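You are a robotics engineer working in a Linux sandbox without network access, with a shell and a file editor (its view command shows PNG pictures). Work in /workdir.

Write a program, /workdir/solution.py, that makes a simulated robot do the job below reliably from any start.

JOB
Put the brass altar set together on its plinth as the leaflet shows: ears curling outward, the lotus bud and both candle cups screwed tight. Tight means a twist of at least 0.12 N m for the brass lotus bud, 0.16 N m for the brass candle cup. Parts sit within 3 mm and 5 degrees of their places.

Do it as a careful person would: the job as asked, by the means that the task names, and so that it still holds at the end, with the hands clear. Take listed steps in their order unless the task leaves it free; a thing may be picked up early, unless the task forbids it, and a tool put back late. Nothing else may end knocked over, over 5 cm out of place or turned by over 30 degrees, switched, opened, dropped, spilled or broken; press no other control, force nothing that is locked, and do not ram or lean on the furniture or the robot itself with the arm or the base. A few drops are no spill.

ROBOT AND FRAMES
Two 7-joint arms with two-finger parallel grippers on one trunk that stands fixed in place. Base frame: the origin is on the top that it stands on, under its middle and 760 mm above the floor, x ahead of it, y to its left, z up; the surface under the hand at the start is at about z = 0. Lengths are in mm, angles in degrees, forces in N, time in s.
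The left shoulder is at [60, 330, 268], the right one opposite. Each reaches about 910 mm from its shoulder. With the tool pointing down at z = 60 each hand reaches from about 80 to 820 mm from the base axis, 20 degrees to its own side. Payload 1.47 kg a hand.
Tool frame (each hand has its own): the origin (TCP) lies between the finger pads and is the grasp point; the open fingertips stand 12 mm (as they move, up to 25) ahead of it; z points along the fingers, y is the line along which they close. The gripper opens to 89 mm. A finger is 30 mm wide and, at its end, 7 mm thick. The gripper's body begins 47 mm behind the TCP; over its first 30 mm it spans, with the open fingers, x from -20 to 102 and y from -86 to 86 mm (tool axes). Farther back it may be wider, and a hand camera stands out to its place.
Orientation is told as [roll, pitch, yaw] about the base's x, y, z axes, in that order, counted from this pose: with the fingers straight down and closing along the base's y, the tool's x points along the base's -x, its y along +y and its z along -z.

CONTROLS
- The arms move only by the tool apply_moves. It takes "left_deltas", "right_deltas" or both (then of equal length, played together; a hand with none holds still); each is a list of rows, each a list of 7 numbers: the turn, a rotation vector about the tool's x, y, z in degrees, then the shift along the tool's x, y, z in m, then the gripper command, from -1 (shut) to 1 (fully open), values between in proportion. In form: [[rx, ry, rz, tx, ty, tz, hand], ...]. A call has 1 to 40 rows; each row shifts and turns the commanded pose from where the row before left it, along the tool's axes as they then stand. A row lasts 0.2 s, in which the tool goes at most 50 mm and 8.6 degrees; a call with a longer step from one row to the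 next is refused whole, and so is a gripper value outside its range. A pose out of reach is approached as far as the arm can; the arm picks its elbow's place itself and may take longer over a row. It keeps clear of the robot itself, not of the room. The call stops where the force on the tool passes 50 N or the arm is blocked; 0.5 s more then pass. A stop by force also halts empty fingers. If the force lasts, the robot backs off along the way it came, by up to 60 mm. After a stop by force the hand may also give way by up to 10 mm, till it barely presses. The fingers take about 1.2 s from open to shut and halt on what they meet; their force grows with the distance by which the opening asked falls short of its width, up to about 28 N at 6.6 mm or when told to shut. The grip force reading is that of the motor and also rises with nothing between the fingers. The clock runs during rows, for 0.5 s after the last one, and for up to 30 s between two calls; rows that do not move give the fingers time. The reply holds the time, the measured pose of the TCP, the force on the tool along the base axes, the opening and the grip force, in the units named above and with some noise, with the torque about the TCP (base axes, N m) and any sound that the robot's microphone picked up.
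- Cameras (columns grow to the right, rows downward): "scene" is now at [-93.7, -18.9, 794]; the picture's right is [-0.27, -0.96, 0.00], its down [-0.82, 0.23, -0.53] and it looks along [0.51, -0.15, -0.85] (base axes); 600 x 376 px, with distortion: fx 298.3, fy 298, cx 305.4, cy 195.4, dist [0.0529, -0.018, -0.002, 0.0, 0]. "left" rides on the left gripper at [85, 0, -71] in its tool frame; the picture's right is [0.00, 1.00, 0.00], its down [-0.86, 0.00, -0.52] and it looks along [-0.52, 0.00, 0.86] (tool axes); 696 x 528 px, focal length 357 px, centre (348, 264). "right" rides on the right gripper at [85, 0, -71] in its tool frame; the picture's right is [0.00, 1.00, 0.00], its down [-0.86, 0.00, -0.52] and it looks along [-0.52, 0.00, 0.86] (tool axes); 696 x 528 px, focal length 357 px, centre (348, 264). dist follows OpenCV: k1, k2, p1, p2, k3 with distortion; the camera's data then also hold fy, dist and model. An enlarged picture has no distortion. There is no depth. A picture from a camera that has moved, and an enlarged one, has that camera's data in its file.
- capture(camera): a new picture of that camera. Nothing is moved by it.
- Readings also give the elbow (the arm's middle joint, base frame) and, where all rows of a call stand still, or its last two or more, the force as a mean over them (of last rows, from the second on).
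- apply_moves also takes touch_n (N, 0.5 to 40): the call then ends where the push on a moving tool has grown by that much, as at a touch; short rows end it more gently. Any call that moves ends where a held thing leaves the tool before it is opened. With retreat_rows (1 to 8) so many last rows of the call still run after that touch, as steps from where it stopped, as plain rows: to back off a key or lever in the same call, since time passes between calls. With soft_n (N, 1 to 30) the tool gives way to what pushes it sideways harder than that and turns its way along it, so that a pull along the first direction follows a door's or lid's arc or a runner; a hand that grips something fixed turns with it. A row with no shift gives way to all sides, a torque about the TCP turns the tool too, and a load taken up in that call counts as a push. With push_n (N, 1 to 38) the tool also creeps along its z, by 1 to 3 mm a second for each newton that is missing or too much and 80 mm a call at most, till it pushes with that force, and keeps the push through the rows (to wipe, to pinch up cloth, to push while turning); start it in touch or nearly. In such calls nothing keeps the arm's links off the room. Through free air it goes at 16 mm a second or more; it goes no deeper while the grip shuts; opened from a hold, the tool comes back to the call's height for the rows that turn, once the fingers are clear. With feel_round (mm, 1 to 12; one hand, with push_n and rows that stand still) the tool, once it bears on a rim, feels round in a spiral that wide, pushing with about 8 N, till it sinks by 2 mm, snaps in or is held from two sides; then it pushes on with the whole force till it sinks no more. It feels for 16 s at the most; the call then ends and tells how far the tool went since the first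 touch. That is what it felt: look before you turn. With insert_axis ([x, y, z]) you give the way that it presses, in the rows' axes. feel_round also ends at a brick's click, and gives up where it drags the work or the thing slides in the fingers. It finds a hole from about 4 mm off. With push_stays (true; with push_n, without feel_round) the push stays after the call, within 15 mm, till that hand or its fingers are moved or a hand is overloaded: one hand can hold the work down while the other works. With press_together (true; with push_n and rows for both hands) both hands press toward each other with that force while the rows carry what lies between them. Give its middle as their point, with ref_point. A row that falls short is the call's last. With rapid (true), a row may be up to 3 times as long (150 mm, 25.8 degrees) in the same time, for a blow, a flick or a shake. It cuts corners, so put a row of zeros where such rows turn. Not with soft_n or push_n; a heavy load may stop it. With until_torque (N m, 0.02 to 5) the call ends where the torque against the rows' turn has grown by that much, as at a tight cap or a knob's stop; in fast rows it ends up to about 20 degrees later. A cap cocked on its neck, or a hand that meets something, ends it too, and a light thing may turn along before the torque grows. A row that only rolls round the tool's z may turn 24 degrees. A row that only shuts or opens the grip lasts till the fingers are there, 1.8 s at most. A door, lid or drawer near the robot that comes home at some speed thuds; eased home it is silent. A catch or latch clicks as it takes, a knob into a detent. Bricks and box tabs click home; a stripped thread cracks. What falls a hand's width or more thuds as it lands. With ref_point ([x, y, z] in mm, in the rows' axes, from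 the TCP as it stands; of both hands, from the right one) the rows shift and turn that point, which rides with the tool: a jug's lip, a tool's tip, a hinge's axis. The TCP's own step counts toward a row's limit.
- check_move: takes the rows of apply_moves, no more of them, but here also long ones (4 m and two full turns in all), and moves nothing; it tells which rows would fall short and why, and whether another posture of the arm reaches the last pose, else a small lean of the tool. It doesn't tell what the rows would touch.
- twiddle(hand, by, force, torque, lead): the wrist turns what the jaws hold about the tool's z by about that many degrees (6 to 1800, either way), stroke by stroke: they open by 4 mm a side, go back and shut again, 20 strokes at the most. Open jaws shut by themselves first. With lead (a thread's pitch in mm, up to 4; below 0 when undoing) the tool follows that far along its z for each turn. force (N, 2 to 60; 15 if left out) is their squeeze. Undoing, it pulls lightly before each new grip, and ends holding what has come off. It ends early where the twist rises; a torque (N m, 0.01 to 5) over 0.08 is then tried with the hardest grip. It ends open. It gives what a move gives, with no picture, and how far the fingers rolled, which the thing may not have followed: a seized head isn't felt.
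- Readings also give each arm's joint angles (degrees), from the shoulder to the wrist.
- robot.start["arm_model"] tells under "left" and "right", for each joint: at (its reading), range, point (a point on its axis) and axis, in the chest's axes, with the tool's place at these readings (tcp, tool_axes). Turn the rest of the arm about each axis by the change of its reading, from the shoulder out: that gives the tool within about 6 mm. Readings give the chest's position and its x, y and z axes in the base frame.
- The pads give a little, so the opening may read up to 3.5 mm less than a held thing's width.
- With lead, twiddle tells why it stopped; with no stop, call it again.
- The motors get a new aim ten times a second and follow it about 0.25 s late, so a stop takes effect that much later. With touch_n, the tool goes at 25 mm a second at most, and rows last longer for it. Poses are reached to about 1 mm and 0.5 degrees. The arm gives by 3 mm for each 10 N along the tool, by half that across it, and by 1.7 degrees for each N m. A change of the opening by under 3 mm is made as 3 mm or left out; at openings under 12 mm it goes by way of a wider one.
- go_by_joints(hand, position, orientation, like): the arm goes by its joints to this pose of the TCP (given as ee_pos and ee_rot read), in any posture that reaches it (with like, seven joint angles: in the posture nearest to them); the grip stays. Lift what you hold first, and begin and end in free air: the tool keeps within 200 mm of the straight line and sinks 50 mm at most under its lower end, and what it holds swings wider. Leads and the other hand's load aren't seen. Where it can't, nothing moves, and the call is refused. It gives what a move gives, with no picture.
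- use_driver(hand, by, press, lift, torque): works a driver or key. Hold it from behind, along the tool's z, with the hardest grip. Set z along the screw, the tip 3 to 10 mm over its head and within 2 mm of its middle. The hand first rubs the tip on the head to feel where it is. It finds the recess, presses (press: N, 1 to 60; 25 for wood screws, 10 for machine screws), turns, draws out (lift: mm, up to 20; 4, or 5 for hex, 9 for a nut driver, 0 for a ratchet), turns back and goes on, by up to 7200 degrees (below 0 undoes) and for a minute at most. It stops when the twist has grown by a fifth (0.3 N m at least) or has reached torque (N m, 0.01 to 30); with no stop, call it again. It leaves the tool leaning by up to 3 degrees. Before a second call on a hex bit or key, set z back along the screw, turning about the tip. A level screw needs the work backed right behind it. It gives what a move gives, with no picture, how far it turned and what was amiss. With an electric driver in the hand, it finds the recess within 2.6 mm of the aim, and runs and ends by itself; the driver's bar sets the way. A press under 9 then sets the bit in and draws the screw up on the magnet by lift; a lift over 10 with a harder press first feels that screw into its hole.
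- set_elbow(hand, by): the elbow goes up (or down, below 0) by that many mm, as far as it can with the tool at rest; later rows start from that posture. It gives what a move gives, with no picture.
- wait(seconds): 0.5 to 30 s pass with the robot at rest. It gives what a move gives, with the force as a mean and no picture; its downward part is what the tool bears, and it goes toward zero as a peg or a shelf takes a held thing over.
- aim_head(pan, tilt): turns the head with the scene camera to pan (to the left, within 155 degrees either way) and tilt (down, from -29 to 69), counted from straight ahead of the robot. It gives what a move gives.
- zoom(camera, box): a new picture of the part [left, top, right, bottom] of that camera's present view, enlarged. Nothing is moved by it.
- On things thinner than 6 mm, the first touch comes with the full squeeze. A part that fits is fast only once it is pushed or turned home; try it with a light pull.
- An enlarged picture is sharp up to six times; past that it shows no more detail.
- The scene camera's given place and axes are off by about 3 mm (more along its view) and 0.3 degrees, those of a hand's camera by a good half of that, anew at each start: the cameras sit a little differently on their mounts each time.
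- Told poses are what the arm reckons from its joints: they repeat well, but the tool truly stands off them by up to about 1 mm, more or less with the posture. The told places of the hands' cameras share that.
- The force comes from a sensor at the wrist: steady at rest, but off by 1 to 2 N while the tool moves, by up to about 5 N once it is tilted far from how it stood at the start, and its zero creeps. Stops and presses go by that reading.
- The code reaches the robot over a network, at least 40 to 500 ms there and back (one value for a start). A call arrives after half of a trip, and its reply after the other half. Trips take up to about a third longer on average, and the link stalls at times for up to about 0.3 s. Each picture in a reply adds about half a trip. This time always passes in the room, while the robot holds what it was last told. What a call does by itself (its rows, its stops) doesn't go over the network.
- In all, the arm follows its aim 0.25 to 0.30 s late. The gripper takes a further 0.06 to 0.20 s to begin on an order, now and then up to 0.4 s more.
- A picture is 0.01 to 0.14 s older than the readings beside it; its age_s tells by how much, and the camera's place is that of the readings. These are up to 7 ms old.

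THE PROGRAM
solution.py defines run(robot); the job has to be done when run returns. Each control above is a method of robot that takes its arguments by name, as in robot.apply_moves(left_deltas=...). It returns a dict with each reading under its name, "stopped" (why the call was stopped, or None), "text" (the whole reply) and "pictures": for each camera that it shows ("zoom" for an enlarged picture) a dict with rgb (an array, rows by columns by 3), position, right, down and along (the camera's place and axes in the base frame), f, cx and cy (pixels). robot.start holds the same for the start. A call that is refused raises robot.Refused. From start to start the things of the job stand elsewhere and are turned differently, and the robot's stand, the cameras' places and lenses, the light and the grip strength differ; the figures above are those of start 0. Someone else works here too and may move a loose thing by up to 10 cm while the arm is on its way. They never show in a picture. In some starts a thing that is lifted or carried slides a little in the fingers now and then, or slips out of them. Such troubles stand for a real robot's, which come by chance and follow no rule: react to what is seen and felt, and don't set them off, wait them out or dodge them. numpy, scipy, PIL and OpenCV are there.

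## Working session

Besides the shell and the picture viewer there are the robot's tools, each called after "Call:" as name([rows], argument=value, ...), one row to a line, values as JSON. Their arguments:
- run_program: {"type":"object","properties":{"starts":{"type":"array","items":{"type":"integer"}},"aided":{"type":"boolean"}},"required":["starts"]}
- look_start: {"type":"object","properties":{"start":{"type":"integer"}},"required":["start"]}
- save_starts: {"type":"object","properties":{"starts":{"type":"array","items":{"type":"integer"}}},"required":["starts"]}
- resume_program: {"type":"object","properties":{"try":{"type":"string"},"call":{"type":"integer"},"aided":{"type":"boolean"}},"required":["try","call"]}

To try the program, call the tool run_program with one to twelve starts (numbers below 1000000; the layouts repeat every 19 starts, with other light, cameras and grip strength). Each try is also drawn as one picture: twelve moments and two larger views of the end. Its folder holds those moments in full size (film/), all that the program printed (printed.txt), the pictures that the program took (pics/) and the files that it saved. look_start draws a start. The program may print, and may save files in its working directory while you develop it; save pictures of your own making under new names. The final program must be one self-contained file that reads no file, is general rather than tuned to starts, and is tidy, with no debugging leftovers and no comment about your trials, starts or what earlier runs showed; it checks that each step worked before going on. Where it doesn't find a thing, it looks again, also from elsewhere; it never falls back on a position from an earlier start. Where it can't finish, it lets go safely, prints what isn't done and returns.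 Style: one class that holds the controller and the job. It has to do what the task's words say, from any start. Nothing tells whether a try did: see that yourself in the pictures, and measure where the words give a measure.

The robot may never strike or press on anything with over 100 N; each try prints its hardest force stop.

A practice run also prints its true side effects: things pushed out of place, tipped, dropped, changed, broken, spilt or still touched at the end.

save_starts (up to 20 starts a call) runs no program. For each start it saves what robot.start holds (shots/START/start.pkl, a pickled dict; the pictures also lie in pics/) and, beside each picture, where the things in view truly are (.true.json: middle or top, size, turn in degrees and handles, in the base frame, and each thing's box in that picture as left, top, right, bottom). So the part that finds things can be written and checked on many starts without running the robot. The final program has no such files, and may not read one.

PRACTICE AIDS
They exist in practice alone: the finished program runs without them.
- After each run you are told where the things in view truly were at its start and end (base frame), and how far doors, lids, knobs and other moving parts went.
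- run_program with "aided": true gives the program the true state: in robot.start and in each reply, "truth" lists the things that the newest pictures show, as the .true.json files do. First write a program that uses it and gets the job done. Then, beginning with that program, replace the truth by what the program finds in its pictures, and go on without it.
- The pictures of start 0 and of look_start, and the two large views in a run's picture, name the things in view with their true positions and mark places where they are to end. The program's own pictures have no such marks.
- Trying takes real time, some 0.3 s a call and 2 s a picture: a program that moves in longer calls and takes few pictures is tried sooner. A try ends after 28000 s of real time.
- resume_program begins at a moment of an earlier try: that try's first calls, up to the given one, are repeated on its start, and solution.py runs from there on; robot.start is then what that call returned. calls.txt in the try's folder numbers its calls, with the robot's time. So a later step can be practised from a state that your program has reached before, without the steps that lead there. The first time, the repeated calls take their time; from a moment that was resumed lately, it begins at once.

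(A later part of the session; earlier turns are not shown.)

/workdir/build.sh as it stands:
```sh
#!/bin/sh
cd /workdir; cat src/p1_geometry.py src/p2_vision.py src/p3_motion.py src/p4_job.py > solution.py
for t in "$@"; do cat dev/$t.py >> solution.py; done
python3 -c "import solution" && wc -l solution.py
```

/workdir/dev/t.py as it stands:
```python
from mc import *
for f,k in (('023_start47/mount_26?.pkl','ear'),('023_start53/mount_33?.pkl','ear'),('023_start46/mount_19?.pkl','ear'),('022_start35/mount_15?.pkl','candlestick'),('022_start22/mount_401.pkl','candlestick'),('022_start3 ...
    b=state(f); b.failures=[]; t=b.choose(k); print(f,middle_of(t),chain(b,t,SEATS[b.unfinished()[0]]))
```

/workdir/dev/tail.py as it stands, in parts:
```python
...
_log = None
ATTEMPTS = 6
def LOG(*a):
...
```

Call:
run_program(starts=[42,46,47,53,38,62,64,68], aided=true)

```text
start 42: the program ran to its end; ended at 1419 s after 691 calls; force stops 0; side effects: none; picture: runs/024_start42/film.png
truly, at the start (base frame, mm): rosewood plinth middle [371.0, -68.0, 16.0], turned -50.0 degrees; brass censer middle [269.0, -131.0, 47.0], turned -43.0 degrees; brass ear middle [199.0, 183.0, 44.0], turned -50.0 degrees; brass ear middle [240.0, 133.0, 44.0], turned -50.0 degrees; censer lid middle [198.0, -268.0, 23.0], turned -145.0 degrees; brass candlestick middle [174.0, 66.0, 62.0], turned 39.0 degrees; brass drip pan middle [358.0, -294.0, 8.0], turned 156.0 degrees; brass candlestick middle [238.0, -359.0, 62.0], turned 169.0 degrees; brass drip pan middle [420.0, -380.0, 8.0], turned -144.0 degrees; brass lotus bud middle [467.0, -306.0, 13.0], turned -38.0 degrees; brass candle cup middle [261.0, -461.0, 13.0], turned 107.0 degrees; brass candle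 cup middle [573.0, -405.0, 13.0], turned -61.0 degrees; altar set leaflet middle [510.0, 134.0, 133.0], turned -69.0 degrees; slotted block middle [217.0, 161.0, 11.0], turned -50.0 degrees; blue plug middle [539.0, -499.0, 7.0], turned -50.0 degrees; yellow plug middle [564.0, -530.0, 7.0], turned -50.0 degrees
truly, at the end (base frame, mm): rosewood plinth middle [371.0, -68.0, 16.0], turned -50.0 degrees; brass censer middle [371.0, -68.0, 72.0], turned -49.0 degrees; brass ear middle [416.0, -119.0, 113.0], turned -49.0 degrees; brass ear middle [327.0, -17.0, 113.0], turned 131.0 degrees; censer lid middle [126.0, -247.0, 18.0], turned -106.0 degrees; brass candlestick middle [294.0, 25.0, 87.0], turned 40.0 degrees; brass drip pan middle [358.0, -294.0, 8.0], turned 156.0 degrees; brass candlestick middle [448.0, -161.0, 87.0], turned 164.0 degrees; brass drip pan middle [420.0, -380.0, 8.0], turned -144.0 degrees; brass lotus bud middle [467.0, -306.0, 13.0], turned -38.0 degrees; brass candle cup middle [261.0, -461.0, 13.0], turned 107.0 degrees; brass candle cup middle [573.0, -405.0, 13.0], turned -61.0 degrees
Trouble: the candlestick slipped out of the fingers.
Trouble: the ear slipped out of the fingers.
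Trouble: the lid slipped out of the fingers.
Trouble: the lid cannot be gripped where it lies.
Trouble: the lid cannot be gripped where it lies.
Trouble: the lid cannot be gripped where it lies.
Trouble: the lid cannot be gripped where it lies.
Trouble: the lid cannot be gripped where it lies.
Trouble: the lid cannot be gripped where it lies.
Trouble: the lid cannot be gripped where it lies.
Not done: lid, bud, first pan, second pan, first cup, second cup.
real 1272 sim 1418.8 looks 192

start 46: the program ran to its end; ended at 2174 s after 934 calls; force stops 0; side effects: none; picture: runs/024_start46/film.png
truly, at the start (base frame, mm): rosewood plinth middle [385.0, -112.0, 16.0], turned -51.0 degrees; brass censer middle [295.0, -211.0, 47.0], turned -53.0 degrees; brass ear middle [173.0, 84.0, 44.0], turned -72.0 degrees; brass ear middle [193.0, 22.0, 44.0], turned -72.0 degrees; censer lid middle [200.0, -316.0, 23.0], turned 38.0 degrees; brass candlestick middle [423.0, -335.0, 62.0], turned -12.0 degrees; brass drip pan middle [513.0, -301.0, 8.0], turned -51.0 degrees; brass candlestick middle [324.0, -379.0, 62.0], turned 9.0 degrees; brass drip pan middle [520.0, -398.0, 8.0], turned -46.0 degrees; brass candle cup middle [265.0, -301.0, 13.0], turned -147.0 degrees; brass candle cup middle [400.0, -441.0, 13.0], turned 3.0 degrees; blue plug middle [545.0, -546.0, 7.0], turned -51.0 degrees; altar set leaflet middle [532.0, 13.0, 133.0], turned -52.0 degrees; yellow plug middle [570.0, -577.0, 7.0], turned -51.0 degrees; green plug middle [595.0, -608.0, 7.0], turned -51.0 degrees; left party speaker middle [769.0, -477.0, 87.0], turned -51.0 degrees
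truly, at the end (base frame, mm): rosewood plinth middle [385.0, -112.0, 16.0], turned -51.0 degrees; brass censer middle [385.0, -112.0, 72.0], turned -50.0 degrees; brass ear middle [429.0, -164.0, 113.0], turned -50.0 degrees; brass ear middle [341.0, -60.0, 113.0], turned 130.0 degrees; censer lid middle [-148.0, -267.0, 26.0], turned 13.0 degrees; brass candlestick middle [460.0, -206.0, 87.0], turned -19.0 degrees; brass drip pan middle [513.0, -301.0, 8.0], turned -51.0 degrees; brass candlestick middle [310.0, -17.0, 87.0], turned 2.0 degrees; brass drip pan middle [520.0, -398.0, 8.0], turned -46.0 degrees; brass lotus bud middle [353.0, -573.0, 12.0], turned -48.0 degrees; brass candle cup middle [262.0, -303.0, 13.0], turned -147.0 degrees; brass candle cup middle [396.0, -441.0, 13.0], turned 3.0 degrees
Trouble: the ear slipped out of the fingers.
Trouble: the lid slipped out of the fingers.
Trouble: no lid is in sight.
Trouble: no lid is in sight.
Trouble: no lid is in sight.
Trouble: the arm fell short of a pose.
Trouble: no lid is in sight.
Trouble: no lid is in sight.
Trouble: the lid does not stay where it can be taken.
Trouble: no lid is in sight.
Not done: lid, bud, first pan, second pan, first cup, second cup.
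real 1808 sim 2173.4 looks 247

start 47: the program ran to its end; ended at 1735 s after 872 calls; force stops 0; side effects: al lid was dropped, not set down; al stick0 was dropped, not set down; al pan0 was dropped, not set down; picture: runs/024_start47/film.png
truly, at the start (base frame, mm): rosewood plinth middle [392.0, -89.0, 16.0], turned -49.0 degrees; brass censer middle [310.0, -189.0, 47.0], turned -47.0 degrees; brass ear middle [223.0, 134.0, 44.0], turned -58.0 degrees; brass ear middle [257.0, 79.0, 44.0], turned -58.0 degrees; censer lid middle [206.0, -329.0, 23.0], turned 72.0 degrees; brass candlestick middle [431.0, -303.0, 62.0], turned -49.0 degrees; brass drip pan middle [526.0, -270.0, 8.0], turned -50.0 degrees; brass candlestick middle [336.0, -372.0, 62.0], turned -172.0 degrees; brass drip pan middle [557.0, -397.0, 8.0], turned 92.0 degrees; brass lotus bud middle [150.0, -18.0, 13.0], turned 80.0 degrees; brass candle cup middle [299.0, -460.0, 13.0], turned 141.0 degrees; brass candle cup middle [463.0, -375.0, 13.0], turned -76.0 degrees; altar set leaflet middle [518.0, 62.0, 133.0], turned -54.0 degrees; slotted block middle [238.0, 110.0, 11.0], turned -58.0 degrees; blue plug middle [565.0, -514.0, 7.0], turned -50.0 degrees
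truly, at the end (base frame, mm): rosewood plinth middle [392.0, -89.0, 16.0], turned -49.0 degrees; brass censer middle [393.0, -89.0, 72.0], turned -50.0 degrees; brass ear middle [436.0, -141.0, 113.0], turned -50.0 degrees; brass ear middle [349.0, -37.0, 113.0], turned 130.0 degrees; censer lid middle [393.0, -89.0, 134.0], turned -78.0 degrees; brass candlestick middle [313.0, 2.0, 87.0], turned -34.0 degrees; brass drip pan middle [554.0, -163.0, 21.0], turned -174.0 degrees; brass candlestick middle [471.0, -179.0, 87.0], turned 78.0 degrees; brass drip pan middle [471.0, -179.0, 138.0], turned 148.0 degrees; brass lotus bud middle [393.0, -89.0, 165.0], turned -154.0 degrees; brass candle cup middle [396.0, -615.0, 12.0], turned 126.0 degrees; brass candle cup middle [464.0, -378.0, 13.0], turned -76.0 degrees
Trouble: the candlestick slipped out of the fingers.
Trouble: the ear slipped out of the fingers.
Trouble: the lid slipped out of the fingers.
Trouble: the pan slipped out of the fingers.
Trouble: no pan is in sight.
Trouble: no pan is in sight.
Trouble: no pan is in sight.
Trouble: no pan is in sight.
Trouble: no pan is in sight.
Trouble: no pan is in sight.
Not done: second pan, first cup, second cup.
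real 1617 sim 1734.6 looks 211

start 53: the program ran to its end; ended at 986 s after 464 calls; force stops 0; side effects: none; picture: runs/024_start53/film.png
truly, at the start (base frame, mm): rosewood plinth middle [328.0, -140.0, 16.0], turned -43.0 degrees; brass censer middle [167.0, -166.0, 47.0], turned 139.0 degrees; brass ear middle [116.0, 68.0, 44.0], turned -29.0 degrees; brass ear middle [173.0, 37.0, 44.0], turned -29.0 degrees; brass candlestick middle [344.0, -315.0, 62.0], turned 13.0 degrees; brass drip pan middle [447.0, -370.0, 8.0], turned 122.0 degrees; brass candlestick middle [289.0, -385.0, 62.0], turned 140.0 degrees; brass drip pan middle [550.0, -395.0, 8.0], turned -63.0 degrees; brass lotus bud middle [332.0, -480.0, 13.0], turned 164.0 degrees; brass candle cup middle [233.0, -322.0, 13.0], turned 146.0 degrees; brass candle cup middle [600.0, -485.0, 13.0], turned -79.0 degrees; altar set leaflet middle [469.0, 39.0, 133.0], turned -35.0 degrees; slotted block middle [141.0, 54.0, 11.0], turned -29.0 degrees; blue plug middle [548.0, -547.0, 7.0], turned -43.0 degrees; yellow plug middle [577.0, -574.0, 7.0], turned -43.0 degrees
truly, at the end (base frame, mm): rosewood plinth middle [328.0, -140.0, 16.0], turned -43.0 degrees; brass censer middle [217.0, -359.0, 40.0], turned 59.0 degrees; brass ear middle [116.0, 68.0, 44.0], turned -29.0 degrees; brass ear middle [173.0, 37.0, 44.0], turned -29.0 degrees; censer lid middle [307.0, -579.0, 23.0], turned -56.0 degrees; brass candlestick middle [415.0, -223.0, 87.0], turned 15.0 degrees; brass drip pan middle [447.0, -370.0, 8.0], turned 122.0 degrees; brass candlestick middle [241.0, -57.0, 87.0], turned 142.0 degrees; brass drip pan middle [550.0, -395.0, 8.0], turned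 -63.0 degrees; brass lotus bud middle [332.0, -480.0, 13.0], turned 164.0 degrees; brass candle cup middle [282.0, -370.0, 13.0], turned -50.0 degrees; brass candle cup middle [600.0, -485.0, 13.0], turned -79.0 degrees
Trouble: the censer slipped out of the fingers.
Trouble: the censer cannot be gripped where it lies.
Trouble: the censer cannot be gripped where it lies.
Trouble: the censer cannot be gripped where it lies.
Trouble: the censer cannot be gripped where it lies.
Trouble: the censer cannot be gripped where it lies.
Trouble: the censer cannot be gripped where it lies.
Trouble: the censer cannot be gripped where it lies.
Trouble: the censer cannot be gripped where it lies.
Trouble: the censer cannot be gripped where it lies.
Not done: censer, first ear, second ear, lid, bud, first pan, second pan, first cup, second cup.
real 908 sim 985.7 looks 156

start 38: the program ran to its end; ended at 969 s after 505 calls; force stops 0; side effects: none; picture: runs/024_start38/film.png
truly, at the start (base frame, mm): rosewood plinth middle [400.0, -109.0, 16.0], turned -43.0 degrees; brass censer middle [223.0, -115.0, 47.0], turned 137.0 degrees; brass ear middle [202.0, 104.0, 44.0], turned -60.0 degrees; brass ear middle [235.0, 48.0, 44.0], turned -60.0 degrees; censer lid middle [511.0, -354.0, 23.0], turned 173.0 degrees; brass candlestick middle [199.0, -425.0, 62.0], turned 145.0 degrees; brass drip pan middle [323.0, -274.0, 8.0], turned 128.0 degrees; brass candlestick middle [395.0, -435.0, 62.0], turned 143.0 degrees; brass drip pan middle [621.0, -409.0, 8.0], turned -21.0 degrees; brass lotus bud middle [411.0, -250.0, 13.0], turned 116.0 degrees; brass candle cup middle [302.0, -445.0, 13.0], turned -12.0 degrees; brass candle cup middle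 [535.0, -472.0, 13.0], turned 45.0 degrees; altar set leaflet middle [552.0, 87.0, 133.0], turned -42.0 degrees; slotted block middle [217.0, 79.0, 11.0], turned -60.0 degrees; blue plug middle [624.0, -513.0, 7.0], turned -43.0 degrees; yellow plug middle [653.0, -540.0, 7.0], turned -43.0 degrees
truly, at the end (base frame, mm): rosewood plinth middle [400.0, -109.0, 16.0], turned -43.0 degrees; brass censer middle [400.0, -109.0, 72.0], turned 136.0 degrees; brass ear middle [351.0, -61.0, 113.0], turned 136.0 degrees; brass ear middle [251.0, 6.0, 17.0], turned -160.0 degrees; censer lid middle [511.0, -354.0, 23.0], turned 173.0 degrees; brass candlestick middle [488.0, -190.0, 87.0], turned 147.0 degrees; brass drip pan middle [323.0, -274.0, 8.0], turned 128.0 degrees; brass candlestick middle [312.0, -28.0, 87.0], turned 145.0 degrees; brass drip pan middle [621.0, -409.0, 8.0], turned -21.0 degrees; brass lotus bud middle [411.0, -250.0, 13.0], turned 116.0 degrees; brass candle cup middle [299.0, -444.0, 13.0], turned -12.0 degrees; brass candle cup middle [535.0, -472.0, 13.0], turned 45.0 degrees
Trouble: the ear slipped out of the fingers.
Trouble: the ear slipped out of the fingers.
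Trouble: no ear is in sight.
Trouble: no ear is in sight.
Trouble: no ear is in sight.
Trouble: no ear is in sight.
Trouble: no ear is in sight.
Trouble: no ear is in sight.
Trouble: no ear is in sight.
Trouble: no ear is in sight.
Not done: second ear, lid, bud, first pan, second pan, first cup, second cup.
real 903 sim 969.4 looks 153

start 62: the program ran to its end; ended at 976 s after 447 calls; force stops 0; side effects: none; picture: runs/024_start62/film.png
truly, at the start (base frame, mm): rosewood plinth middle [410.0, -63.0, 16.0], turned -96.0 degrees; brass censer middle [295.0, 19.0, 47.0], turned -88.0 degrees; brass ear middle [376.0, 234.0, 44.0], turned -62.0 degrees; brass ear middle [407.0, 177.0, 44.0], turned -62.0 degrees; censer lid middle [160.0, -55.0, 23.0], turned -116.0 degrees; brass candlestick middle [298.0, -140.0, 62.0], turned 57.0 degrees; brass drip pan middle [321.0, -270.0, 8.0], turned -3.0 degrees; brass candlestick middle [47.0, -103.0, 62.0], turned -34.0 degrees; brass drip pan middle [306.0, -462.0, 8.0], turned -13.0 degrees; brass lotus bud middle [135.0, -190.0, 13.0], turned -162.0 degrees; brass candle cup middle [182.0, -299.0, 13.0], turned -171.0 degrees; brass candle cup middle [252.0, -378.0, 13.0], turned -98.0 degrees; altar set leaflet middle [647.0, 15.0, 133.0], turned -111.0 degrees; slotted block middle [389.0, 209.0, 11.0], turned -62.0 degrees; left party speaker middle [424.0, -592.0, 87.0], turned -96.0 degrees
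truly, at the end (base frame, mm): rosewood plinth middle [410.0, -63.0, 16.0], turned -96.0 degrees; brass censer middle [411.0, -62.0, 72.0], turned -96.0 degrees; brass ear middle [519.0, 12.0, 17.0], turned 101.0 degrees; brass ear middle [419.0, 5.0, 113.0], turned 84.0 degrees; censer lid middle [160.0, -55.0, 23.0], turned -116.0 degrees; brass candlestick middle [398.0, -182.0, 87.0], turned 51.0 degrees; brass drip pan middle [321.0, -270.0, 8.0], turned -3.0 degrees; brass candlestick middle [423.0, 57.0, 87.0], turned -40.0 degrees; brass drip pan middle [306.0, -462.0, 8.0], turned -13.0 degrees; brass lotus bud middle [135.0, -190.0, 13.0], turned -162.0 degrees; brass candle cup middle [182.0, -299.0, 13.0], turned -171.0 degrees; brass candle cup middle [252.0, -378.0, 13.0], turned -98.0 degrees; microphone receiver middle [416.0, -752.0, 37.0], turned -96.0 degrees; left party speaker middle [424.0, -592.0, 87.0], turned -96.0 degrees; wiring chart middle [641.0, -803.0, 133.0], turned -96.0 degrees
Trouble: the ear slipped out of the fingers.
Trouble: no ear is in sight.
Trouble: no ear is in sight.
Trouble: no ear is in sight.
Trouble: no ear is in sight.
Trouble: no ear is in sight.
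Trouble: no ear is in sight.
Trouble: no ear is in sight.
Trouble: no ear is in sight.
Trouble: no ear is in sight.
Not done: second ear, lid, bud, first pan, second pan, first cup, second cup.
real 890 sim 976.3 looks 144

start 64: the program ran to its end; ended at 3077 s after 1515 calls; force stops 0; side effects: none; picture: runs/024_start64/film.png
truly, at the start (base frame, mm): rosewood plinth middle [383.0, -79.0, 16.0], turned -47.0 degrees; brass censer middle [281.0, -159.0, 47.0], turned -47.0 degrees; brass ear middle [80.0, 86.0, 44.0], turned -20.0 degrees; brass ear middle [141.0, 63.0, 44.0], turned -20.0 degrees; censer lid middle [248.0, -297.0, 23.0], turned -58.0 degrees; brass candlestick middle [347.0, -345.0, 62.0], turned -46.0 degrees; brass drip pan middle [525.0, -267.0, 8.0], turned -49.0 degrees; brass candlestick middle [233.0, -427.0, 62.0], turned 34.0 degrees; brass drip pan middle [454.0, -412.0, 8.0], turned 52.0 degrees; brass lotus bud middle [386.0, -206.0, 13.0], turned -53.0 degrees; brass candle cup middle [423.0, -294.0, 13.0], turned 149.0 degrees; brass candle cup middle [517.0, -460.0, 13.0], turned -175.0 degrees; altar set leaflet middle [537.0, 85.0, 133.0], turned -44.0 degrees; slotted block middle [107.0, 76.0, 11.0], turned -20.0 degrees
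truly, at the end (base frame, mm): rosewood plinth middle [385.0, -78.0, 16.0], turned -47.0 degrees; brass censer middle [385.0, -78.0, 72.0], turned -48.0 degrees; brass ear middle [431.0, -128.0, 113.0], turned -48.0 degrees; brass ear middle [340.0, -28.0, 113.0], turned 132.0 degrees; censer lid middle [385.0, -78.0, 134.0], turned 2.0 degrees; brass candlestick middle [467.0, -164.0, 87.0], turned 23.0 degrees; brass drip pan middle [302.0, 10.0, 137.0], turned 133.0 degrees; brass candlestick middle [302.0, 10.0, 87.0], turned -19.0 degrees; brass drip pan middle [466.0, -164.0, 137.0], turned -120.0 degrees; brass lotus bud middle [385.0, -78.0, 165.0], turned 88.0 degrees; brass candle cup middle [302.0, 10.0, 155.0], turned -23.0 degrees; brass candle cup middle [467.0, -164.0, 155.0], turned -18.0 degrees
Trouble: the candlestick slipped out of the fingers.
Trouble: the ear slipped out of the fingers.
Trouble: the ear does not stay where it can be taken.
Trouble: the ear does not stay where it can be taken.
Trouble: the ear slipped out of the fingers.
Trouble: the lid slipped out of the fingers.
Trouble: the pan slipped out of the fingers.
The altar set is put together.
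real 3022 sim 3077.2 looks 280

start 68: the program ran to its end; ended at 1537 s after 681 calls; force stops 0; side effects: none; picture: runs/024_start68/film.png
truly, at the start (base frame, mm): rosewood plinth middle [405.0, -87.0, 16.0], turned -38.0 degrees; brass censer middle [339.0, -208.0, 47.0], turned -41.0 degrees; brass ear middle [125.0, 53.0, 44.0], turned -40.0 degrees; brass ear middle [175.0, 11.0, 44.0], turned -40.0 degrees; censer lid middle [191.0, -140.0, 23.0], turned -74.0 degrees; brass candlestick middle [486.0, -279.0, 62.0], turned 160.0 degrees; brass drip pan middle [573.0, -242.0, 8.0], turned -38.0 degrees; brass candlestick middle [420.0, -340.0, 62.0], turned 82.0 degrees; brass drip pan middle [660.0, -359.0, 8.0], turned -11.0 degrees; brass lotus bud middle [415.0, -431.0, 13.0], turned 132.0 degrees; brass candle cup middle [565.0, -340.0, 13.0], turned -80.0 degrees; altar set leaflet middle [505.0, 97.0, 133.0], turned -33.0 degrees; blue plug middle [660.0, -473.0, 7.0], turned -38.0 degrees; yellow plug middle [692.0, -497.0, 7.0], turned -38.0 degrees; green plug middle [723.0, -522.0, 7.0], turned -38.0 degrees; slotted block middle [147.0, 35.0, 11.0], turned -40.0 degrees
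truly, at the end (base frame, mm): rosewood plinth middle [405.0, -87.0, 16.0], turned -38.0 degrees; brass censer middle [405.0, -87.0, 72.0], turned -37.0 degrees; brass ear middle [460.0, -127.0, 113.0], turned -37.0 degrees; brass ear middle [351.0, -46.0, 113.0], turned 143.0 degrees; censer lid middle [73.0, -244.0, 18.0], turned 15.0 degrees; brass candlestick middle [499.0, -162.0, 87.0], turned 167.0 degrees; brass drip pan middle [522.0, -258.0, 8.0], turned -53.0 degrees; brass candlestick middle [311.0, -13.0, 87.0], turned 104.0 degrees; brass drip pan middle [660.0, -359.0, 8.0], turned -11.0 degrees; brass lotus bud middle [415.0, -431.0, 13.0], turned 132.0 degrees; brass candle cup middle [221.0, -413.0, 13.0], turned 11.0 degrees; brass candle cup middle [565.0, -340.0, 13.0], turned -80.0 degrees; slotted block middle [147.0, 35.0, 11.0], turned -40.0 degrees
Trouble: the ear slipped out of the fingers.
Trouble: the ear does not go into its seat.
Trouble: the pan slipped out of the fingers.
Trouble: the lid slipped out of the fingers.
Trouble: the lid cannot be gripped where it lies.
Trouble: the lid cannot be gripped where it lies.
Trouble: the lid cannot be gripped where it lies.
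Trouble: the lid cannot be gripped where it lies.
Trouble: the lid cannot be gripped where it lies.
Trouble: the lid cannot be gripped where it lies.
Not done: lid, bud, first pan, second pan, first cup, second cup.
real 1376 sim 1537.3 looks 187
```

```bash
cd /workdir && python3 dev/sum.py runs/024_start64 | cut -c1-190 | head -90
```

```text
== runs/024_start64
 [ #None] >survey 0 real=0
 [first candlestick #55]  SLID candlestick [ 3.28 0.19 -1.84] tilt 26
 [first candlestick #55]  SLID INJECT candlestick [ 215.5 -335.3 254.3]
 [first candlestick #56]  MOVED brass candlestick [193.0, -349.0, 209.0] [154.0, -167.0, 19.0] yaw 34.0 14.0 tilt 100
 [first candlestick #58]  !! mount the candlestick slipped out of the fingers
 [first candlestick #60] >survey 1 real=202
 [first ear #198]  SLID INJECT ear [-55.9 106.4 156.3]
 [first ear #199]  MOVED brass ear [-51.0, 102.0, 139.0] [101.0, -2.0, 7.0] yaw -21.0 -113.0 tilt 90
 [first ear #201]  !! mount the ear slipped out of the fingers
 [first ear #203] >survey 2 real=466
 [first ear #253]  SLID ear [ 0.21 -0.43 5.45] tilt 1
 [first ear #254]  SLID ear [ 0.36 -0.24 5.4 ] tilt 3
 [first ear #267]  HELD ear 70 d [ 1.47 -0.01 8.34] 2.1 ('err', array([-0.26, 0.35, 1.18]), 'tilt', 3, 2)
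 [second ear #322]  MOVED brass ear [287.0, -493.0, 38.0] [323.0, -510.0, 3.0] yaw 168.0 -50.0 tilt 90
 [second ear #325]  identify ear -> ear [78] m=0.00 n=105 sw=0.00 tilt=14 mid [ 286.62 -494.02 37.11] was [ 286.62 -494.02 37.11]
 [second ear #325] >search ear real=698
 [second ear #356]  identify ear -> ear [84] m=0.08 n=112 sw=0.00 tilt=90 mid [ 410.75 -531.53 3. ] was [ 387.78 -519.67 3. ]
 [second ear #356] >search ear real=747
 [second ear #378]  MOVED brass ear [374.0, -552.0, 3.0] [380.0, -587.0, 3.0] yaw -53.0 -53.0 tilt 90
 [second ear #382]  identify ear -> ear [89] m=0.00 n=140 sw=0.00 tilt=90 mid [ 373.54 -550.33 3. ] was [ 373.54 -550.33 3. ]
 [second ear #382] >search ear real=787
 [second ear #414]  identify ear -> ear [95] m=0.00 n=143 sw=0.00 tilt=90 mid [ 374.27 -592.75 3. ] was [ 374.27 -592.75 3. ]
 [second ear #414] >search ear real=840
 [second ear #446]  MOVED brass ear [409.0, -616.0, 38.0] [398.0, -640.0, 24.0] yaw -12.0 -37.0 tilt 53
 [second ear #446]  !! mount the ear does not stay where it can be taken
 [second ear #448] >survey 3 real=895
 [second ear #503]  SLID ear [ 0.01 -0.48 3.64] tilt 93
 [second ear #511]  MOVED brass ear [377.0, -665.0, 36.0] [350.0, -656.0, 3.0] yaw -155.0 -114.0 tilt 90
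 [second ear #513]  identify ear -> ear [118] m=0.38 n=84 sw=0.00 tilt=10 mid [ 373.89 -665.85 37.15] was [ 382. -666.75 37.11]
 [second ear #513] >search ear real=1009
 [second ear #546]  MOVED brass ear [338.0, -677.0, 38.0] [368.0, -636.0, 5.0] yaw -113.0 12.0 tilt 91
 [second ear #549]  identify ear -> ear [125] m=0.00 n=74 sw=0.00 tilt=14 mid [ 338.39 -677.45 37.11] was [ 338.39 -677.45 37.11]
 [second ear #549] >search ear real=1062
 [second ear #576]  MOVED brass ear [371.0, -642.0, 3.0] [366.0, -609.0, 3.0] yaw 12.0 12.0 tilt 90
 [second ear #580]  identify ear -> ear [131] m=0.09 n=91 sw=0.00 tilt=90 mid [ 400.32 -648.47 3. ] was [ 370.53 -641.64 3. ]
 [second ear #580] >search ear real=1112
 [second ear #610]  MOVED brass ear [375.0, -595.0, 3.0] [347.0, -575.0, 3.0] yaw 11.0 11.0 tilt 90
 [second ear #614]  identify ear -> ear [137] m=0.15 n=97 sw=0.00 tilt=90 mid [ 350.85 -575.35 3. ] was [ 373.02 -593.37 3. ]
 [second ear #614] >search ear real=1160
 [second ear #641]  MOVED brass ear [352.0, -575.0, 3.0] [333.0, -547.0, 3.0] yaw 10.0 10.0 tilt 90
 [second ear #642]  !! mount the ear does not stay where it can be taken
 [second ear #645] >survey 4 real=1211
 [second ear #697]  MOVED brass ear [329.0, -556.0, 3.0] [313.0, -526.0, 3.0] yaw 9.0 9.0 tilt 90
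 [second ear #701]  identify ear -> ear [157] m=0.11 n=123 sw=0.00 tilt=90 mid [ 326.15 -545.9 3. ] was [ 328.6 -555.4 3. ]
 [second ear #701] >search ear real=1308
 [second ear #705]  identify ear -> ear [159] m=0.59 n=119 sw=0.00 tilt=90 mid [ 312.82 -524.15 3. ] was [ 314. -526. 3.]
 [second ear #724]  identify ear -> ear [162] m=0.61 n=137 sw=0.00 tilt=90 mid [ 304.55 -535.45 3. ] was [ 305.13 -535.79 3. ]
 [second ear #742]  MOVED brass ear [309.0, -547.0, 38.0] [292.0, -546.0, 28.0] yaw -71.0 -93.0 tilt 46
 [second ear #745]  identify ear -> ear [165] m=0.36 n=64 sw=0.00 tilt=7 mid [ 322.12 -545.89 37.12] was [ 308.82 -546.37 37.11]
 [second ear #745] >search ear real=1379
 [second ear #777]  #777 t=1608.5 apply30 r p 412.7 -129.1 212.6 F -1.0 -1.3 0.4 Tz 0.01 w 0.0 g 23 q 68 -27 -39 144 -19 44 -106 STOP 11 (right hand): the held thing left the tool
 [second ear #777]  MOVED brass ear [430.0, -128.0, 192.0] [254.0, -227.0, 6.0] yaw -46.0 -114.0 tilt 92
 [second ear #778]  MOVED brass ear [254.0, -227.0, 6.0] [245.0, -236.0, 3.0] yaw -114.0 -117.0 tilt 90
 [second ear #778]  !! examine the ear slipped out of the fingers
 [second ear #778]  !! hover the ear slipped out of the fingers
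 [second ear #778]  !! insert the ear slipped out of the fingers
 [second ear #778]  !! mount the ear slipped out of the fingers
 [second ear #780] >survey 5 real=1442
 [second ear #814] >look_at_seat second ear real=1492
 [second ear #818]  fit look_at_seat ear [186] m=0.16 n=96 sw=0.00 d= [-3.55 -4.13 -2.95] [-1.19 0.49 0.23]
 [second ear #854]  #854 t=1774.6 apply3 push_n=5 feel_round=2 r p 404.8 -135.4 128.4 F -2.0 -2.4 1.3 Tz 0.05 w 12.7 g 28 q 72 -21 -58 162 -54 3 -158 the right tool went since the first touc
 [lid #892]  SLID INJECT lid [ 270.4 -308. 133.5]
 [lid #893]  MOVED censer lid [269.0, -315.0, 129.0] [269.0, -356.0, 23.0] yaw -96.0 -94.0 tilt 0
 [lid #895]  !! mount the lid slipped out of the fingers
 [lid #897] >survey 6 real=1650
 [second pan #1199]  SLID INJECT pan [ 494.6 -345.1 156.9]
 [second pan #1200]  MOVED brass drip pan [486.0, -335.0, 145.0] [512.0, -234.0, 12.0] yaw -46.0 -84.0 tilt 172
 [second pan #1200]  MOVED brass candle cup [426.0, -296.0, 13.0] [388.0, -308.0, 13.0] yaw 149.0 47.0 tilt 82
 [second pan #1201]  MOVED brass drip pan [512.0, -234.0, 12.0] [509.0, -237.0, 8.0] yaw -84.0 -112.0 tilt 180
 [second pan #1202]  !! mount the pan slipped out of the fingers
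 [second pan #1204] >survey 7 real=2273
 [second pan #1250]  MOVED brass drip pan [528.0, -290.0, 29.0] [550.0, -275.0, 8.0] yaw 118.0 83.0 tilt 0
 [second pan #1253]  identify pan -> pan [256] m=0.02 n=289 sw=0.00 tilt=180 mid [ 524.55 -294.6 7.5 ] was [ 527.1 -290.07 28.97]
 [second pan #1253] >search pan real=2356
 twists [0.06, 0.06, 0.08, 0.2, 0.11, 0.27, 0.05, 0.14, 0.28] 25
```

```bash
cd /workdir && python3 dev/sum.py runs/024_start68 | cut -c1-190 | head -60
```

```text
== runs/024_start68
 [ #None] >survey 0 real=0
 [second ear #167]  SLID INJECT ear [ 15.9 106.9 120. ]
 [second ear #168]  MOVED brass ear [25.0, 103.0, 104.0] [82.0, 116.0, 3.0] yaw -40.0 -107.0 tilt 90
 [second ear #170]  !! mount the ear slipped out of the fingers
 [second ear #172] >survey 1 real=384
 [second ear #235]  #235 t=530.6 apply3 push_n=5 feel_round=2 r p 428.1 -148.0 98.0 F -0.5 -0.2 -0.7 Tz -0.04 w 12.8 g 28 q 19 -6 10 154 70 13 90 the right tool went since the first touch: [
 [second ear #242]  HELD ear 59 d [-3.04 0.51 0.26] -3.9 ('err', array([ 1.35, -0.57, 1.01]), 'tilt', 46, 26)
 [second ear #279]  !! insert the ear does not go into its seat
 [second ear #279]  !! mount the ear does not go into its seat
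 [second ear #282]  HELD ear 67 d [ 9.97 -0.55 -5.98] 6.0 ('err', array([-5.77, -0.25, 3.56]), 'tilt', 23, 6)
 [second ear #286]  MOVED brass ear [441.0, -290.0, 37.0] [464.0, -290.0, 3.0] yaw -16.0 -25.0 tilt 90
 [second ear #288] >survey 2 real=657
 [second ear #322] >look_at_seat second ear real=710
 [second ear #326]  fit look_at_seat ear [82] m=0.13 n=92 sw=0.00 d= [-5.91 3.29 0.88] [-0.12 -0.3 -0.03]
 [second ear #350]  SLID INJECT pan [ 545.1 -275. 211.6]
 [second ear #351]  MOVED brass drip pan [540.0, -271.0, 193.0] [515.0, -262.0, 9.0] yaw -38.0 -53.0 tilt 4
 [second ear #353]  !! make_room the pan slipped out of the fingers
 [second ear #353]  !! mount the pan slipped out of the fingers
 [second ear #355] >survey 3 real=776
 [second ear #397]  MOVED brass drip pan [515.0, -262.0, 9.0] [522.0, -258.0, 8.0] yaw -53.0 -53.0 tilt 0
 [second ear #441]  #441 t=991.8 apply3 push_n=5 feel_round=2 r p 435.6 -137.6 128.1 F -0.5 -0.4 0.2 Tz -0.04 w 12.8 g 28 q 38 -10 -9 155 54 12 105 the right tool went since the first touch:
 [lid #457]  SLID INJECT lid [ 125. -194.8 138.8]
 [lid #458]  MOVED censer lid [126.0, -204.0, 135.0] [75.0, -245.0, 18.0] yaw -57.0 16.0 tilt 139
 [lid #460]  !! mount the lid slipped out of the fingers
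 [lid #462] >survey 4 real=984
 [lid #492]  !! make_room the lid cannot be gripped where it lies
 [lid #492]  !! mount the lid cannot be gripped where it lies
 [lid #493] >survey 5 real=1047
 [lid #531]  !! make_room the lid cannot be gripped where it lies
 [lid #531]  !! mount the lid cannot be gripped where it lies
 [lid #532] >survey 6 real=1115
 [lid #564]  !! make_room the lid cannot be gripped where it lies
 [lid #564]  !! mount the lid cannot be gripped where it lies
 [lid #565] >survey 7 real=1175
 [lid #595]  !! make_room the lid cannot be gripped where it lies
 [lid #595]  !! mount the lid cannot be gripped where it lies
 [lid #596] >survey 8 real=1233
 [lid #634]  !! make_room the lid cannot be gripped where it lies
 [lid #634]  !! mount the lid cannot be gripped where it lies
 [lid #635] >survey 9 real=1301
 [lid #664]  REFUSED go_by_joints {'hand': 'right', 'position': [-27.958247431696044, -64.20732692706105, 330.0], 'orientation': [-3.1805546814635168e-15, -1.2722218725854067e-14, -45.000000
 [lid #668]  !! make_room the lid cannot be gripped where it lies
 [lid #668]  !! mount the lid cannot be gripped where it lies
 [lid #670]  #670 t=1525.1 apply12 r p -14.3 -103.2 300.3 F -0.3 -0.6 -0.4 Tz 0.04 w 87.9 g 0 q 77 -45 24 138 10 92 -42 right hand out of reach, approached as far as the arm can: row 7 (row 
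 [lid #671]  #671 t=1526.2 apply12 touch_n=4 r p -14.2 -103.5 300.3 F -0.3 -0.3 -0.6 Tz 0.01 w 87.9 g 0 q 77 -45 24 138 10 92 -42 right hand out of reach, approached as far as the arm can: r
 [lid #672]  #672 t=1527.3 apply4 r p -14.2 -103.5 300.2 F -0.3 -0.3 -0.6 Tz 0.02 w 87.9 g 0 q 77 -45 24 138 10 92 -42 right hand out of reach, approached as far as the arm can: row 1 (row 1
 [lid #673]  #673 t=1528.4 apply12 touch_n=4 r p -14.2 -103.5 300.2 F -0.3 -0.3 -0.4 Tz 0.01 w 87.9 g 0 q 77 -45 24 138 10 92 -42 right hand out of reach, approached as far as the arm can: r
 [lid #674]  #674 t=1529.5 apply4 r p -14.2 -103.5 300.2 F -0.3 -0.4 -0.6 Tz 0.02 w 87.9 g 0 q 77 -45 24 138 10 92 -42 right hand out of reach, approached as far as the arm can: row 1 (row 1
 [lid #675]  #675 t=1530.6 apply12 touch_n=4 r p -14.2 -103.5 300.2 F -0.3 -0.5 -0.5 Tz 0.01 w 87.9 g 0 q 77 -45 24 138 10 92 -42 right hand out of reach, approached as far as the arm can: r
 [lid #676]  #676 t=1531.8 apply4 r p -14.2 -103.5 300.2 F -0.1 -0.2 -0.7 Tz 0.0 w 87.9 g 0 q 77 -45 24 138 10 92 -42 right hand out of reach, approached as far as the arm can: row 1 (row 1:
 [lid #677]  #677 t=1532.9 apply12 touch_n=4 r p -14.2 -103.5 300.2 F -0.2 -0.4 -0.6 Tz 0.01 w 87.9 g 0 q 77 -45 24 138 10 92 -42 right hand out of reach, approached as far as the arm can: r
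 [lid #678]  #678 t=1534.0 apply4 r p -14.2 -103.5 300.2 F -0.2 -0.4 -0.4 Tz 0.01 w 87.9 g 0 q 77 -45 24 138 10 92 -42 right hand out of reach, approached as far as the arm can: row 1 (row 1
 [lid #679]  #679 t=1535.1 apply12 touch_n=4 r p -14.2 -103.5 300.2 F -0.2 -0.5 -0.6 Tz 0.01 w 87.9 g 0 q 77 -45 24 138 10 92 -42 right hand out of reach, approached as far as the arm can: r
 [lid #680]  #680 t=1536.2 apply4 r p -14.2 -103.5 300.2 F -0.1 -0.4 -0.6 Tz 0.01 w 87.9 g 0 q 77 -45 24 138 10 92 -42 right hand out of reach, approached as far as the arm can: row 1 (row 1
 [lid #681]  #681 t=1537.3 apply12 touch_n=4 r p -14.2 -103.5 300.2 F -0.3 -0.3 -0.6 Tz 0.02 w 87.9 g 0 q 77 -45 24 138 10 92 -42 right hand out of reach, approached as far as the arm can: r
 twists [] 0
```

```bash
cd /workdir && sed -i 's/^ATTEMPTS = 6/ATTEMPTS = 8/' dev/tail.py && ./build.sh tail
```

```text
1770 solution.py
```

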